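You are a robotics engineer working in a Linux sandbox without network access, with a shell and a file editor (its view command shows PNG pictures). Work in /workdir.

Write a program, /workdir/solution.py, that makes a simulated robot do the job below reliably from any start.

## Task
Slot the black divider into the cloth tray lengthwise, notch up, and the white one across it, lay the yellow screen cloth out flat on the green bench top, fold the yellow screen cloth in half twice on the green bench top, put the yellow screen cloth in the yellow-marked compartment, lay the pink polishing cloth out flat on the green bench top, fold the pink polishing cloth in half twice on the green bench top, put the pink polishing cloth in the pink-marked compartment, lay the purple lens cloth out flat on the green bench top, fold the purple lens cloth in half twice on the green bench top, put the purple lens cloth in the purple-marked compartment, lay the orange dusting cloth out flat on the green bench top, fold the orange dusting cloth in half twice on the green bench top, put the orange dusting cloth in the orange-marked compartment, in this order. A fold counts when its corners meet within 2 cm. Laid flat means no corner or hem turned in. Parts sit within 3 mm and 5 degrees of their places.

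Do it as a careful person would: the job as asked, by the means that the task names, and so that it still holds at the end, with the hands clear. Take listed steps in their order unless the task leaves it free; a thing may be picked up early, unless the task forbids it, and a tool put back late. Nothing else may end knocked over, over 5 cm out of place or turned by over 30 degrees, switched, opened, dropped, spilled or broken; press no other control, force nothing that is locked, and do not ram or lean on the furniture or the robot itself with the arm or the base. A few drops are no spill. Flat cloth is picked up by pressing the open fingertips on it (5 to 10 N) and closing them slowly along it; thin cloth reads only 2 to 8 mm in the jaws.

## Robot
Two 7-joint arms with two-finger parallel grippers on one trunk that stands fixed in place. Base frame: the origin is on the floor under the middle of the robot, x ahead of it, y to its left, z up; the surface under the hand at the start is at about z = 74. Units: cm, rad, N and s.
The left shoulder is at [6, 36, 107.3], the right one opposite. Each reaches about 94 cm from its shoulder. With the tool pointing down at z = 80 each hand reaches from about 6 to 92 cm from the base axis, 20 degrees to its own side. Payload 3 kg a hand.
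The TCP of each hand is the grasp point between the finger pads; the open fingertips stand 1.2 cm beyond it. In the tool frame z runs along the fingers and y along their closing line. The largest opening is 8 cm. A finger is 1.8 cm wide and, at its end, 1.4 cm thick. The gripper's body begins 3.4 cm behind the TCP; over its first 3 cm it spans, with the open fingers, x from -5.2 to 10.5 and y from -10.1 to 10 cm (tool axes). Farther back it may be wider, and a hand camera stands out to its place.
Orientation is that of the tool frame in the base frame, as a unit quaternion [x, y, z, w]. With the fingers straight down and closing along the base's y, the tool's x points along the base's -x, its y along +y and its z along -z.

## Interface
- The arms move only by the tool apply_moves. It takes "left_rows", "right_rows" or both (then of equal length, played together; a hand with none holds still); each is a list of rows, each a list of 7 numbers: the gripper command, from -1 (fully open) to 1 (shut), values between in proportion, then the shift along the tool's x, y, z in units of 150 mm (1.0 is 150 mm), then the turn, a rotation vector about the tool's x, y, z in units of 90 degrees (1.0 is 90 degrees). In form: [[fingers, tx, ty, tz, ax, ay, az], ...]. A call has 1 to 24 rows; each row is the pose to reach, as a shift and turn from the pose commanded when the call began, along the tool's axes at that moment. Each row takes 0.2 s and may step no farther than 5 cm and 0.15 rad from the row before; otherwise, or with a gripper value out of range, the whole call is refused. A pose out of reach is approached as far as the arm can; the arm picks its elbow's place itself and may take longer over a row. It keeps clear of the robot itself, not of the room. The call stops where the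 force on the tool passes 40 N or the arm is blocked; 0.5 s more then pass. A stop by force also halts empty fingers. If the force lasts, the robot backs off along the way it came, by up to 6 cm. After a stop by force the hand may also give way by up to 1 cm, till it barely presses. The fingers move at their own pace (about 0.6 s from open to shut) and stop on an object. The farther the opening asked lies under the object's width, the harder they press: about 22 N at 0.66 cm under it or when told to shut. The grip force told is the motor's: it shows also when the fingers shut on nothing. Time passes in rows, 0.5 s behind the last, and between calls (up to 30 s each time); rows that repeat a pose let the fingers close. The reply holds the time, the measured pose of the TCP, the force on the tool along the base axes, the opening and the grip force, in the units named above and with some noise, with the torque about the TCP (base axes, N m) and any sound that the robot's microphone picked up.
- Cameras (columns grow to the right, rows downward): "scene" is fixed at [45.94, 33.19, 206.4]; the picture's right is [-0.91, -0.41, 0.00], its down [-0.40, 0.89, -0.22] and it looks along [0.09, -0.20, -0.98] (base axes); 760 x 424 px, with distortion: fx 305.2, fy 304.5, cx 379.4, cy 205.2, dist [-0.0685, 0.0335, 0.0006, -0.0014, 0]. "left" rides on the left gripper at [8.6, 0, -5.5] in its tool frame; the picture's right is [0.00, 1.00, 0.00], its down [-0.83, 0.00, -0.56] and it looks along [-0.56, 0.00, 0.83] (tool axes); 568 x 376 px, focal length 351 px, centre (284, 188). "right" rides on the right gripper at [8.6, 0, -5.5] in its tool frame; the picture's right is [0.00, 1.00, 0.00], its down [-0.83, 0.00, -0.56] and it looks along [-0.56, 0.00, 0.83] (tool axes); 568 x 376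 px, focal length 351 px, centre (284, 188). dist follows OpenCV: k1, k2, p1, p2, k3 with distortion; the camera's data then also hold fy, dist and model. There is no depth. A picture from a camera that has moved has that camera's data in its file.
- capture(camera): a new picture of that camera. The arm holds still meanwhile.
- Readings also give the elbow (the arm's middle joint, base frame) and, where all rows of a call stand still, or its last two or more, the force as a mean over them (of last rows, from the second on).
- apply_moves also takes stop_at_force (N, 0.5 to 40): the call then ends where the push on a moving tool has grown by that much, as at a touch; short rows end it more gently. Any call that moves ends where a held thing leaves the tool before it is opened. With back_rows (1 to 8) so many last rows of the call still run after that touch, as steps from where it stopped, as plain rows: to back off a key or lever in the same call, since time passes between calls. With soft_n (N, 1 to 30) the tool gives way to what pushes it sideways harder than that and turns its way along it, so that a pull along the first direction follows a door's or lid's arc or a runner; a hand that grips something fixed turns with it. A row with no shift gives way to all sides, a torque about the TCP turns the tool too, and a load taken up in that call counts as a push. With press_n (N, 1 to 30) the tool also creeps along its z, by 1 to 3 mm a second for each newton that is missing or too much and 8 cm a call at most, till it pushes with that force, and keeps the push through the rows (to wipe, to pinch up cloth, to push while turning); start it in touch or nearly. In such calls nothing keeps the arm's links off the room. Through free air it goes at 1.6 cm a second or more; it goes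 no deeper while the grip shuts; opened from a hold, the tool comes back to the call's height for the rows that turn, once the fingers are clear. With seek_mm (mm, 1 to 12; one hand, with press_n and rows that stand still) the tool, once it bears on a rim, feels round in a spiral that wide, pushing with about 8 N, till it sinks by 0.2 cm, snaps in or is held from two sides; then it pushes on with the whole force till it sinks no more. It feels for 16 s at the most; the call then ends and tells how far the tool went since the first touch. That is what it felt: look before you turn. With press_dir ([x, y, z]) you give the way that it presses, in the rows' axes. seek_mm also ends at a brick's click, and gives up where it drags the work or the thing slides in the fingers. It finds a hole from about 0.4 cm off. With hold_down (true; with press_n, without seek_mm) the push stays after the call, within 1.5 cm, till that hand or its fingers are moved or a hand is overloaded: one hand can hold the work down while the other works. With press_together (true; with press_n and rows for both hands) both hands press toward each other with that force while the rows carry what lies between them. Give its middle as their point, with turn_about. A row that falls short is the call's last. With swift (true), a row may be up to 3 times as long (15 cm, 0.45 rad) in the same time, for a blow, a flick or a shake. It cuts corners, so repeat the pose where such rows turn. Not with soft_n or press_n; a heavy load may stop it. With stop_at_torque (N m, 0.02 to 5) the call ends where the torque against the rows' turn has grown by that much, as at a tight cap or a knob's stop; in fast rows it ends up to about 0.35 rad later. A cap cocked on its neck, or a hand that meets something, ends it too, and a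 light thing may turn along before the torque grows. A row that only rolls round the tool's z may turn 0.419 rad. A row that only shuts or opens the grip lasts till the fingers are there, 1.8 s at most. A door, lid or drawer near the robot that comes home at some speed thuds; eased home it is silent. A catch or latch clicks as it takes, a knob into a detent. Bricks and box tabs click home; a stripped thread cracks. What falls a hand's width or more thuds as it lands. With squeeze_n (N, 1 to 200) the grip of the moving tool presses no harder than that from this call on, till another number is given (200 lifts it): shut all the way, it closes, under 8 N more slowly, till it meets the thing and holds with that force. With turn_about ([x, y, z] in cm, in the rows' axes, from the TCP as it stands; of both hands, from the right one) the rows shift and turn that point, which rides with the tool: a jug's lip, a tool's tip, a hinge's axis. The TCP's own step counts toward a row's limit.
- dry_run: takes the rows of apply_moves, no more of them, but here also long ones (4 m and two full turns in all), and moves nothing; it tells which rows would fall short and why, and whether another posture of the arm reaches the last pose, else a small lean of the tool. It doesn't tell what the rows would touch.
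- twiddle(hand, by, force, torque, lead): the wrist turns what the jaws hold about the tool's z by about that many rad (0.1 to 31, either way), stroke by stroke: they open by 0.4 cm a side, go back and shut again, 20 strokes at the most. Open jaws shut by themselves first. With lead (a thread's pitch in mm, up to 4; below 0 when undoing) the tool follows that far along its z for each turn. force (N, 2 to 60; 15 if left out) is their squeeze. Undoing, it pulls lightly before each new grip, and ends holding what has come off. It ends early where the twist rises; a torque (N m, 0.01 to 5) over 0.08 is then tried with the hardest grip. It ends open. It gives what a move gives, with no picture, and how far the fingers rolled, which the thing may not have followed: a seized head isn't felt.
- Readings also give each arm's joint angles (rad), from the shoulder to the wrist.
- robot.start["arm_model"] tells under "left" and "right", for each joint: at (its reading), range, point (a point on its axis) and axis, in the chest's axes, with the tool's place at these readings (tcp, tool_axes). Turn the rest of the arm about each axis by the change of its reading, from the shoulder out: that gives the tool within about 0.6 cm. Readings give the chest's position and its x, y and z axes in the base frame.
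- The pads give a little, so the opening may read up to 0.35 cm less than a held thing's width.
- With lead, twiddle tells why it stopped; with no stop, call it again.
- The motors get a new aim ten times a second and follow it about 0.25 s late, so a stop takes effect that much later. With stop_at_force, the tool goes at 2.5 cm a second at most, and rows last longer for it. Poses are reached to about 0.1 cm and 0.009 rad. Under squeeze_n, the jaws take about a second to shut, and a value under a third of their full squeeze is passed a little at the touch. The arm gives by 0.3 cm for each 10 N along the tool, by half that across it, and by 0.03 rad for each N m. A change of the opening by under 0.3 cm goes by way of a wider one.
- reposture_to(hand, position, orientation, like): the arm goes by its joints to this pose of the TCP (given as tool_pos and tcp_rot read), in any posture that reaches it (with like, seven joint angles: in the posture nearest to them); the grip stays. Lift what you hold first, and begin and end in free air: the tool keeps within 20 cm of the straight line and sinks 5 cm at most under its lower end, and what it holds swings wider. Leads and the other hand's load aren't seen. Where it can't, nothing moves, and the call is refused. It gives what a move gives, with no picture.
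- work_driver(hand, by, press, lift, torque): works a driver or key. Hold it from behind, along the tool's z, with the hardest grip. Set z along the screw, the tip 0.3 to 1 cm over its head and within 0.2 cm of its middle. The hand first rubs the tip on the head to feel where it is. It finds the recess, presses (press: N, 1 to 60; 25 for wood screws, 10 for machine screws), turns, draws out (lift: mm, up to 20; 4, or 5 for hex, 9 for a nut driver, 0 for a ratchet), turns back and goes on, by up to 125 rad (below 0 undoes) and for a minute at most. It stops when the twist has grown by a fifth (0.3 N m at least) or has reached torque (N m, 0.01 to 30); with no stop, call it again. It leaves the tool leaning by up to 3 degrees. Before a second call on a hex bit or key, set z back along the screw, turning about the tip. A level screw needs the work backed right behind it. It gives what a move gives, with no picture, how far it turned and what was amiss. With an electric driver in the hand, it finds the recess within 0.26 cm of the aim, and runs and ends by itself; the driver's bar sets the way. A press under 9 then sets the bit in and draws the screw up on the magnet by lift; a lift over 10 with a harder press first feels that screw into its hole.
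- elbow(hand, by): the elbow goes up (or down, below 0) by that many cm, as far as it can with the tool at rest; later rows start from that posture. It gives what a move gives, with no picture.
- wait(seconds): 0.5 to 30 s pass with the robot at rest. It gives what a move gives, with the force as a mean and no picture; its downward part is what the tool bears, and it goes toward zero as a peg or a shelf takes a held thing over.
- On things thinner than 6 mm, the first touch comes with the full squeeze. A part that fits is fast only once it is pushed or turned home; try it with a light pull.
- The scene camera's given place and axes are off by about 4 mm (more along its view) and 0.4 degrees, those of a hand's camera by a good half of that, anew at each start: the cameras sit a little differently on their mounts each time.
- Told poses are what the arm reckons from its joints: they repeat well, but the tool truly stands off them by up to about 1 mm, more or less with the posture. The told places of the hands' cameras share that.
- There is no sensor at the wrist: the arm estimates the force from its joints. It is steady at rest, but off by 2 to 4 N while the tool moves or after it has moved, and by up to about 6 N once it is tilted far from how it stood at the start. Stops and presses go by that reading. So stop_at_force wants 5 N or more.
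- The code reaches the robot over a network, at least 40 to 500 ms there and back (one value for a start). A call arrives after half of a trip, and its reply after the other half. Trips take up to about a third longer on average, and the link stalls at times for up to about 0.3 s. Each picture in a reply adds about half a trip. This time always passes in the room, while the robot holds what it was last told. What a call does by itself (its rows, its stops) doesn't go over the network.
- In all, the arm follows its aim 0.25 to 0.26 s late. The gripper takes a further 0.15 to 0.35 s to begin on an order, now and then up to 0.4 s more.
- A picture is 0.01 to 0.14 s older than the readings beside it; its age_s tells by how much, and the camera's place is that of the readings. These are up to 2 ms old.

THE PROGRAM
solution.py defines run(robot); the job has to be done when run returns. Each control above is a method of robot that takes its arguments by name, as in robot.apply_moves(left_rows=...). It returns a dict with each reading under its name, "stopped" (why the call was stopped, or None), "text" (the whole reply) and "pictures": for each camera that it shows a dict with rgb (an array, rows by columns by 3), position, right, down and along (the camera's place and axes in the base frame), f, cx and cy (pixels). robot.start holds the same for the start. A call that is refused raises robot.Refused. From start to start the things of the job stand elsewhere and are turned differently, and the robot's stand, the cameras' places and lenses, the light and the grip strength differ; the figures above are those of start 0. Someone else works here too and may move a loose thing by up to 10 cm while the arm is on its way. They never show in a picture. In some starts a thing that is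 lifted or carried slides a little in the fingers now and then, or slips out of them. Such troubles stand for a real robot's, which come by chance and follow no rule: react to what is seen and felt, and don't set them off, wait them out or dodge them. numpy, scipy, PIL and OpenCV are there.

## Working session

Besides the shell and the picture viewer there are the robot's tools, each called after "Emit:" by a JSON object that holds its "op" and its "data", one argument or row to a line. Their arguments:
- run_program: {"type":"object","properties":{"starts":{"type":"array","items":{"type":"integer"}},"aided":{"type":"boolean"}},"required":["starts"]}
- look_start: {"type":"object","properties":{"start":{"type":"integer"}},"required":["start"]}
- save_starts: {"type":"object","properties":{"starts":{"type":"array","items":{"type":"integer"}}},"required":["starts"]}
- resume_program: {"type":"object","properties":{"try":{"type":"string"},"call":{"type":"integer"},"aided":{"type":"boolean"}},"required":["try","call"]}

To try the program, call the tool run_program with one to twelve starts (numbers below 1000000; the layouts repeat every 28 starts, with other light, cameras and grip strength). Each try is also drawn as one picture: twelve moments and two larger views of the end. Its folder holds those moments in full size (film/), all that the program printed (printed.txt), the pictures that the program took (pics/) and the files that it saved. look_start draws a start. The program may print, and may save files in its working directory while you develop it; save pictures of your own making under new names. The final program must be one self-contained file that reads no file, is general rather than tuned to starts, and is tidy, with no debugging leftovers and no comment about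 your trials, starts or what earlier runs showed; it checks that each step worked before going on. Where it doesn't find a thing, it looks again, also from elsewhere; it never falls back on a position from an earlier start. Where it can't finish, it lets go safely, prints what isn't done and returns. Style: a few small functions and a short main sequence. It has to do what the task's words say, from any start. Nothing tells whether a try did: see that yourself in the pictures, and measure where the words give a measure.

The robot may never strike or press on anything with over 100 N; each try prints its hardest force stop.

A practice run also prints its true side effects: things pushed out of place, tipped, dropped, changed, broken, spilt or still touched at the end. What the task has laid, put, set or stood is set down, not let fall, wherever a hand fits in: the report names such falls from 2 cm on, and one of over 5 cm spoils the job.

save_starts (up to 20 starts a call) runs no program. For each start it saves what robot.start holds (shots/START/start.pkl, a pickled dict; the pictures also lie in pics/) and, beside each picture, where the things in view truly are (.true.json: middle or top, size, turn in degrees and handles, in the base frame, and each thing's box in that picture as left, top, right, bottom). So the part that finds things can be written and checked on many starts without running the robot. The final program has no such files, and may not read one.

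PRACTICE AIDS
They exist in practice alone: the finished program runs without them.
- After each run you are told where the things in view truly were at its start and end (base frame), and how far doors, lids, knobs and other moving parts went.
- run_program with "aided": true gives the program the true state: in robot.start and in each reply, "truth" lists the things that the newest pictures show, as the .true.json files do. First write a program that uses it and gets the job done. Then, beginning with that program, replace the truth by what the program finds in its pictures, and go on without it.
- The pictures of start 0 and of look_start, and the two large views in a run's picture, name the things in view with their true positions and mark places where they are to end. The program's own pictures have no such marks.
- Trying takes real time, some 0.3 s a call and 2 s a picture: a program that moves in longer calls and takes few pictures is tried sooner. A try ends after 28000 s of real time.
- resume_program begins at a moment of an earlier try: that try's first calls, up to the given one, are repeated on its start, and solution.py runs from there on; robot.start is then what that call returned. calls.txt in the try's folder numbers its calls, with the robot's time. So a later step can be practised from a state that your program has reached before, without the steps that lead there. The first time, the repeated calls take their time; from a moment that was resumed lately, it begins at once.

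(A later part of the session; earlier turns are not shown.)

View /workdir/view/a.png

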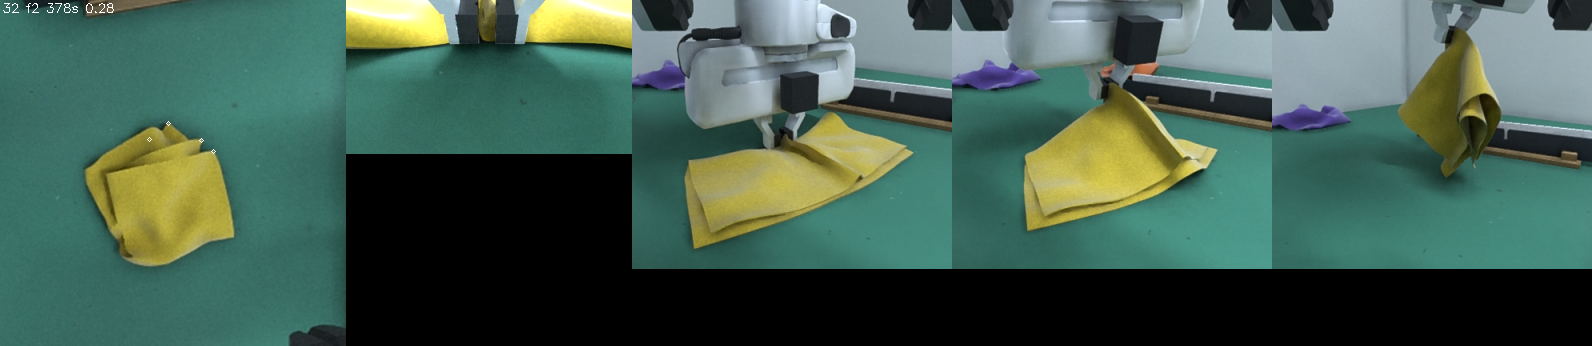

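```bash
cd /workdir && ls && wc -l src/*
```

```text
__pycache__
dev
pics
runs
shots
solution.py
src
start0
view
  198 src/1_core.py
  147 src/2_vision.py
  185 src/3_tray.py
  485 src/4_cloth.py
   47 src/5_main.py
   57 src/9_dbg.py
 1119 total
```

```bash
cd /workdir && cat src/1_core.py src/2_vision.py
```

```text
"""Slot two dividers into a tray, then lay out, fold and stow four cloths.

Lengths are in cm and angles in degrees, in the robot's base frame.
"""
import re
from contextlib import suppress

import cv2
import numpy as np
from scipy.ndimage import distance_transform_edt, map_coordinates
from scipy.optimize import least_squares
from scipy.spatial.transform import Rotation

SIDE = {"left": 1, "right": -1}
OTHER = {"left": "right", "right": "left"}
SHOULDER = {"left": np.array([6.0, 36.0]), "right": np.array([6.0, -36.0])}
CAMERA_PLACE = np.array([8.6, 0.0, -5.5])
CAMERA_AXIS = np.array([-0.56, 0.0, 0.83])
BENCH_Z = 74.0
TOUCH_Z = BENCH_Z + 1.2
TRAY_FLOOR_Z = BENCH_Z + 0.4
TRAY_RIM_Z = BENCH_Z + 4.0
COLOURS = ("yellow", "pink", "purple", "orange")


class Mishap(Exception):
    """A step did not go as planned."""


# ---------------------------------------------------------------- geometry

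def norm(v):
    return np.linalg.norm(v, axis=-1)


def unit(v):
    return v / np.maximum(norm(v), 1e-9)[..., None]


def heading(v):
    return np.degrees(np.arctan2(v[1], v[0]))


def towards(angle):
    return np.array([np.cos(np.radians(angle)), np.sin(np.radians(angle))])


def wrap(angle, span=360):
    return (angle + span / 2) % span - span / 2


def turned(points, angle):
    """Points (2D or 3D) turned about the vertical."""
    size = np.shape(points)[-1]
    return points @ Rotation.from_euler("z", -angle, degrees=True).as_matrix()[:size, :size]


# ------------------------------------------------------------------ motion

def tool_axes(yaw, pitch=0.0, roll=0.0):
    """Fingers down, camera facing along yaw; pitch swings the fingers forward."""
    return Rotation.from_euler("ZYX", [yaw, -pitch, roll], degrees=True).as_matrix() * [-1, 1, -1]


def tool_angles(axes):
    return Rotation.from_matrix(axes * [-1, 1, -1]).as_euler("ZYX", degrees=True) * [1, -1, 1]


def pose(xy=(None, None), z=None, yaw=None, pitch=None, roll=None, gap=None):
    """A waypoint of a hand; whatever is left out stays as it is."""
    return np.array([xy[0], xy[1], z, yaw, pitch, roll, gap], float)


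def view_pose(target, distance, yaw, pitch):
    """The waypoint at which a hand's camera looks at a 3D point."""
    place = target - tool_axes(yaw, pitch) @ (CAMERA_PLACE + distance * CAMERA_AXIS)
    return pose(place, place[2], yaw, pitch, 0)


def bearing(hand, xy):
    return heading(xy - SHOULDER[hand])


def reach(hand, xy):
    return norm(xy - SHOULDER[hand])


def easy_yaw(hand, xy, yaw, span=360):
    """The yaw, give or take whole spans, nearest the middle of the wrist's range."""
    middle = bearing(hand, xy[:2]) - 45 * SIDE[hand]
    return middle + wrap(yaw - middle, span)


class Rig:
    """The robot, moved by waypoints in the base frame."""

    def __init__(self, robot):
        self.robot = robot
        self.state = robot.start
        self.aim = {hand: self.measured(hand) for hand in SIDE}
        self.mount = {hand: np.zeros(6) for hand in SIDE}

    def place(self, hand):
        return np.array(self.state[hand + "_tool_pos"], float)

    def axes(self, hand):
        return Rotation.from_quat(self.state[hand + "_tcp_rot"]).as_matrix()

    def width(self, hand):
        return self.state[hand + "_width"]

    def holds(self, hand):
        return self.aim[hand][6] < 0.1 and self.width(hand) > 0.11

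    def measured(self, hand):
        place = self.place(hand)
        yaw, pitch, roll = tool_angles(self.axes(hand))
        return pose(place, place[2], easy_yaw(hand, place, yaw), pitch, roll, self.width(hand))

    def look(self, hand):
        return remounted(self.robot.capture(camera=hand)["pictures"][hand], self.mount[hand])

    def raise_elbows(self):
        """Bring back an elbow that has drifted to the side; the hands must be in free air."""
        for hand in SIDE:
            joints, place = self.state[hand + "_joint angles"], self.measured(hand)
            if abs(joints[2]) > 0.6 and not self.holds(hand):
                swing, twist = SIDE[hand] * np.radians([-bearing(hand, place[:2]), place[3] - bearing(hand, place[:2])])
                upright = [swing, joints[1], 0, joints[3], 0, joints[5], twist]
                before = self.state["t"]  #dbg
                with suppress(self.robot.Refused):
                    self.state = self.robot.reposture_to(hand=hand, position=place[:3].tolist(), like=[*map(float, upright)],
                                                         orientation=list(self.state[hand + "_tcp_rot"]))
                log("   elbow", before, self.state["t"] - before, hand, joints[:3], self.state[hand + "_joint angles"][:3], norm(self.place(hand) - place[:3]), self.state["stopped"])  #dbg

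    def move(self, ways, pace=4.7, hold=0, smooth=False, **options):
        """Take each hand through its waypoints, in step with the other.

        Returns whether a touch that was asked for ended the move. A knock is a Mishap;
        after a stop without force, the move goes on.
        """
        legs = max(len(way) for way in ways.values())
        paths = np.array([[self.aim[hand]] + way + [pose()] * (legs - len(way)) for hand, way in ways.items()])
        for leg in range(legs):
            paths[:, leg + 1] = np.where(np.isnan(paths[:, leg + 1]), paths[:, leg], paths[:, leg + 1])
        for _ in range(5):
            paths[:, 0, :6] = [self.measured(hand)[:6] for hand in ways]
            stopped, leg = self.follow(dict(zip(ways, paths)), row_moments(paths, pace, hold, smooth), options)
            if not stopped:
                return False
            if "force" in stopped:
                break
            paths = paths[:, leg:]
        if "force" in stopped and "stop_at_force" in options:
            return True
        raise Mishap(stopped)

    def follow(self, paths, moments, options):
        """Play the rows of some paths; returns why and on which leg they were stopped, if so."""
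        for first in range(0, len(moments), 24):
            part = moments[first:first + 24]
            tracks = {hand: np.array([np.interp(part, range(len(path)), column) for column in path.T]).T
                      for hand, path in paths.items()}
            rows = {hand + "_rows": [self.row(hand, point) for point in track] for hand, track in tracks.items()}
            self.state = self.robot.apply_moves(**rows, **options)
            trace(self, tracks, options)  #dbg
            stopped = self.state["stopped"]
            found = re.search(r"row (\d+)", stopped or "")
            last = min(int(found[1]), len(part)) - 1 if found else -1
            self.aim.update({hand: track[last] for hand, track in tracks.items()})
            if stopped:
                self.stay(*paths)
                return stopped, int(np.ceil(part[last])) - 1
        return None, None

    def stay(self, *hands):
        for hand in hands:
            self.aim[hand][:6] = self.measured(hand)[:6]

    def row(self, hand, point):
        axes = self.axes(hand)
        shift = (point[:3] - self.place(hand)) @ axes / 15
        turn = Rotation.from_matrix(axes.T @ tool_axes(*point[3:6])).as_rotvec(degrees=True) / 90
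        return [float(value) for value in (np.clip(1 - point[6] / 4, -1, 1), *shift, *turn)]


def row_moments(paths, pace, hold, smooth):
    """Where along the paths' legs the rows fall, so that no row steps too far."""
    step = np.abs(np.diff(paths, axis=1))
    turn = np.hypot(step[..., 3] + step[..., 5], step[..., 4])
    rows = np.maximum(np.maximum(norm(step[..., :3]) / pace, turn / 8).max(axis=0), 1)
    marks = np.append(0, np.cumsum(rows if smooth else np.ceil(rows)))
    share = np.linspace(0, 1, int(np.ceil(marks[-1] * (1.5 if smooth else 1))) + 1)[1:]
    if smooth:
        share = share ** 2 * (3 - 2 * share)
    return np.interp(np.append(share, [1] * hold) * marks[-1], marks, range(len(marks)))


# ------------------------------------------------------------------ vision

# Lowest hue, highest hue and lowest saturation.
TINTS = {"yellow": (42, 80, 0.45), "pink": (305, 358, 0.22), "purple": (238, 290, 0.25),
         "orange": (5, 28.5, 0.42), "green": (130, 190, 0.3), "brown": (28.5, 48, 0.27)}


def remounted(picture, error):
    """The picture with its camera shifted and turned by an error given in the camera's axes."""
    axes = np.array([picture["right"], picture["down"], picture["along"]], float)
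    right, down, along = Rotation.from_rotvec(error[3:], degrees=True).as_matrix() @ axes
    return dict(picture, position=picture["position"] + error[:3] @ axes, right=right, down=down, along=along)


def project(picture, points):
    """Pixels at which 3D points show."""
    seen = (points - picture["position"]) @ np.array([picture["right"], picture["down"], picture["along"]]).T
    return picture["f"] * seen[:, :2] / np.maximum(seen[:, 2:], 1e-3) + [picture["cx"] - 0.5, picture["cy"] - 0.5]


def rays(picture, pixels):
    slope = (np.reshape(pixels, (-1, 2)) - [picture["cx"] - 0.5, picture["cy"] - 0.5]) / picture["f"]
    return slope @ np.array([picture["right"], picture["down"]]) + picture["along"]


def on_level(picture, pixels, z):
    """Where pixels lie on the level plane at height z."""
    ray, eye = rays(picture, pixels), picture["position"]
    return np.float32(eye[:2] + ray[:, :2] * (z - eye[2]) / np.minimum(ray[:, 2:], -1e-3))


def hsv(picture):
    return cv2.split(cv2.cvtColor(cv2.GaussianBlur(np.float32(picture["rgb"]) / 255, (0, 0), 0.8), cv2.COLOR_RGB2HSV))


def tint_mask(picture, colour, against_grey=False):
    low, high, pale = TINTS[colour]
    if against_grey:
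        cast = np.median(picture["rgb"], axis=(0, 1))
        picture = dict(picture, rgb=picture["rgb"] / cast * cast.mean())
        low, high, pale = low - 6, high + 8, 0.2
    hue, saturation, value = hsv(picture)
    return np.uint8((hue > low) & (hue < high) & (saturation > pale) & (saturation * value > 0.03))


def square(size):
    return np.ones((size, size), np.uint8)


def contours(mask, mode=cv2.RETR_EXTERNAL):
    return [c for c in cv2.findContours(mask, mode, cv2.CHAIN_APPROX_NONE)[0] if len(c) > 40]


def middle_of(outline):
    moments = cv2.moments(np.float32(outline))
    return np.array([moments["m10"], moments["m01"]]) / moments["m00"]


def see_marks(picture):
    """Middles of the tray's coloured frames that show whole, by colour."""
    marks = {}
    for colour in COLOURS:
        for contour in contours(tint_mask(picture, colour), cv2.RETR_LIST):
            outline = on_level(picture, contour, TRAY_FLOOR_Z)
            area, box = cv2.contourArea(outline), np.prod(cv2.minAreaRect(outline)[1])
            if cv2.contourArea(contour, oriented=True) > 0 and 85 < area < 135 and area > 0.93 * box:
                marks[colour] = middle_of(outline)
    return marks


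def see_bars(picture, shade, top_z):
    """Black or white bars standing over the bench, each as (middle, direction, length) of its top edge."""
    _, saturation, value = hsv(picture)
    green = tint_mask(picture, "green")
    if not green.any():
        return []
    ground = green | tint_mask(picture, "brown")
    bright = value > 0.7 * np.median(value[green > 0])
    bars = []
    for contour in contours(cv2.morphologyEx(np.uint8((saturation < 0.27) & (bright == (shade == "white"))),
                                             cv2.MORPH_OPEN, square(3))):
        blob = cv2.drawContours(np.zeros_like(green), [contour], 0, 1, -1)
        around = cv2.dilate(blob, square(11)) > cv2.dilate(blob, square(7))
        outline = on_level(picture, contour, top_z)
        _, size, angle = cv2.minAreaRect(outline)
        if max(size) < 12 or min(size) > 7 or ground[around].mean() < 0.55:
            continue
        angle += 90 * (size[0] < size[1])
        along, across = turned(outline - picture["position"][:2], -angle).T
        far = np.percentile(across, 90 if across.mean() > 0 else 10)
        middle = [(along.min() + along.max()) / 2, far - 0.15 * np.sign(far)]
        bars.append((picture["position"][:2] + turned(middle, angle), angle, np.ptp(along)))
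    return bars


def see_cloth(picture, colour, z=BENCH_Z + 0.15):
    """Outline of a cloth that lies at height z, or None."""
    core = cv2.morphologyEx(tint_mask(picture, colour), cv2.MORPH_OPEN, square(3))
    solid = cv2.erode(core, square(21))
    outlines = [on_level(picture, contour, z) for contour in contours(core)
                if (cv2.drawContours(np.zeros_like(core), [contour], 0, 1, -1) & solid).any()]
    outlines = [outline for outline in outlines if 25 < cv2.contourArea(outline) < 900]
    return max(outlines, key=cv2.contourArea, default=None)


def see_notch(picture, middle, angle, z):
    """Where a bar's face is cut through at height z, or None."""
    along = np.arange(-4, 4, 0.04)
    points = np.array([[*(middle + step * towards(angle)), z + rise] for rise in (-0.3, 0, 0.3) for step in along])
    pixels = np.float32(project(picture, points)).reshape(3, -1, 2)
    face = cv2.remap(np.float32(picture["rgb"]), pixels, None, cv2.INTER_LINEAR).mean(axis=0)
    contrast = norm(face - np.median(face, axis=0))
    cut = along[contrast > contrast.max() / 2]
    log("   notch", contrast.max(), np.ptp(cut), cut.mean())  #dbg
    if contrast.max() > 20 and 0.25 < np.ptp(cut) < 1.3:
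        return middle + cut.mean() * towards(angle)
    return None


def see_corners(outline):
    """Sharp outward corners of an outline, each as (tip, one edge's direction, the other's)."""
    ring = outline if cv2.contourArea(outline, oriented=True) > 0 else outline[::-1]
    ring = np.vstack([ring, ring[:1]])
    run = np.append(0, np.cumsum(norm(np.diff(ring, axis=0))))
    ring = np.column_stack([np.interp(np.arange(0, run[-1], 0.1), run, column) for column in ring.T])
    ahead = unit(np.roll(ring, -35, axis=0) - np.roll(ring, -6, axis=0))
    behind = unit(np.roll(ring, 35, axis=0) - np.roll(ring, 6, axis=0))
    chord = unit(np.roll(ring, -20, axis=0) - np.roll(ring, 20, axis=0))
    bulge = np.sum((ring - np.roll(ring, 20, axis=0)) * turned(chord, -90), axis=1)
    peaks = (bulge > 0.8) & (bulge == np.max([np.roll(bulge, shift) for shift in range(-15, 16)], axis=0))
    return list(zip(ring[peaks], ahead[peaks], behind[peaks]))


def see_rectangle(outline, ahead=0):
    """Corners of the four-sided fit to an outline, looking ahead: near left, near right, far right, far left."""
    middle, _, angle = cv2.minAreaRect(outline)
    angle = ahead + wrap(angle - ahead, 90)
    lines = []
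    for quarter in range(4):
        out, along = turned(outline - middle, -angle - 90 - 90 * quarter).T
        side = (out > 0.5 * out.max()) & (np.abs(along) < 0.8 * along.max())
        slope, offset = np.polyfit(along[side], out[side], 1)
        lines.append([*turned([1, -slope], angle + 90 + 90 * quarter), -offset])
    meets = np.cross(lines, np.roll(lines, -1, axis=0))
    return middle + meets[:, :2] / meets[:, 2:]
```

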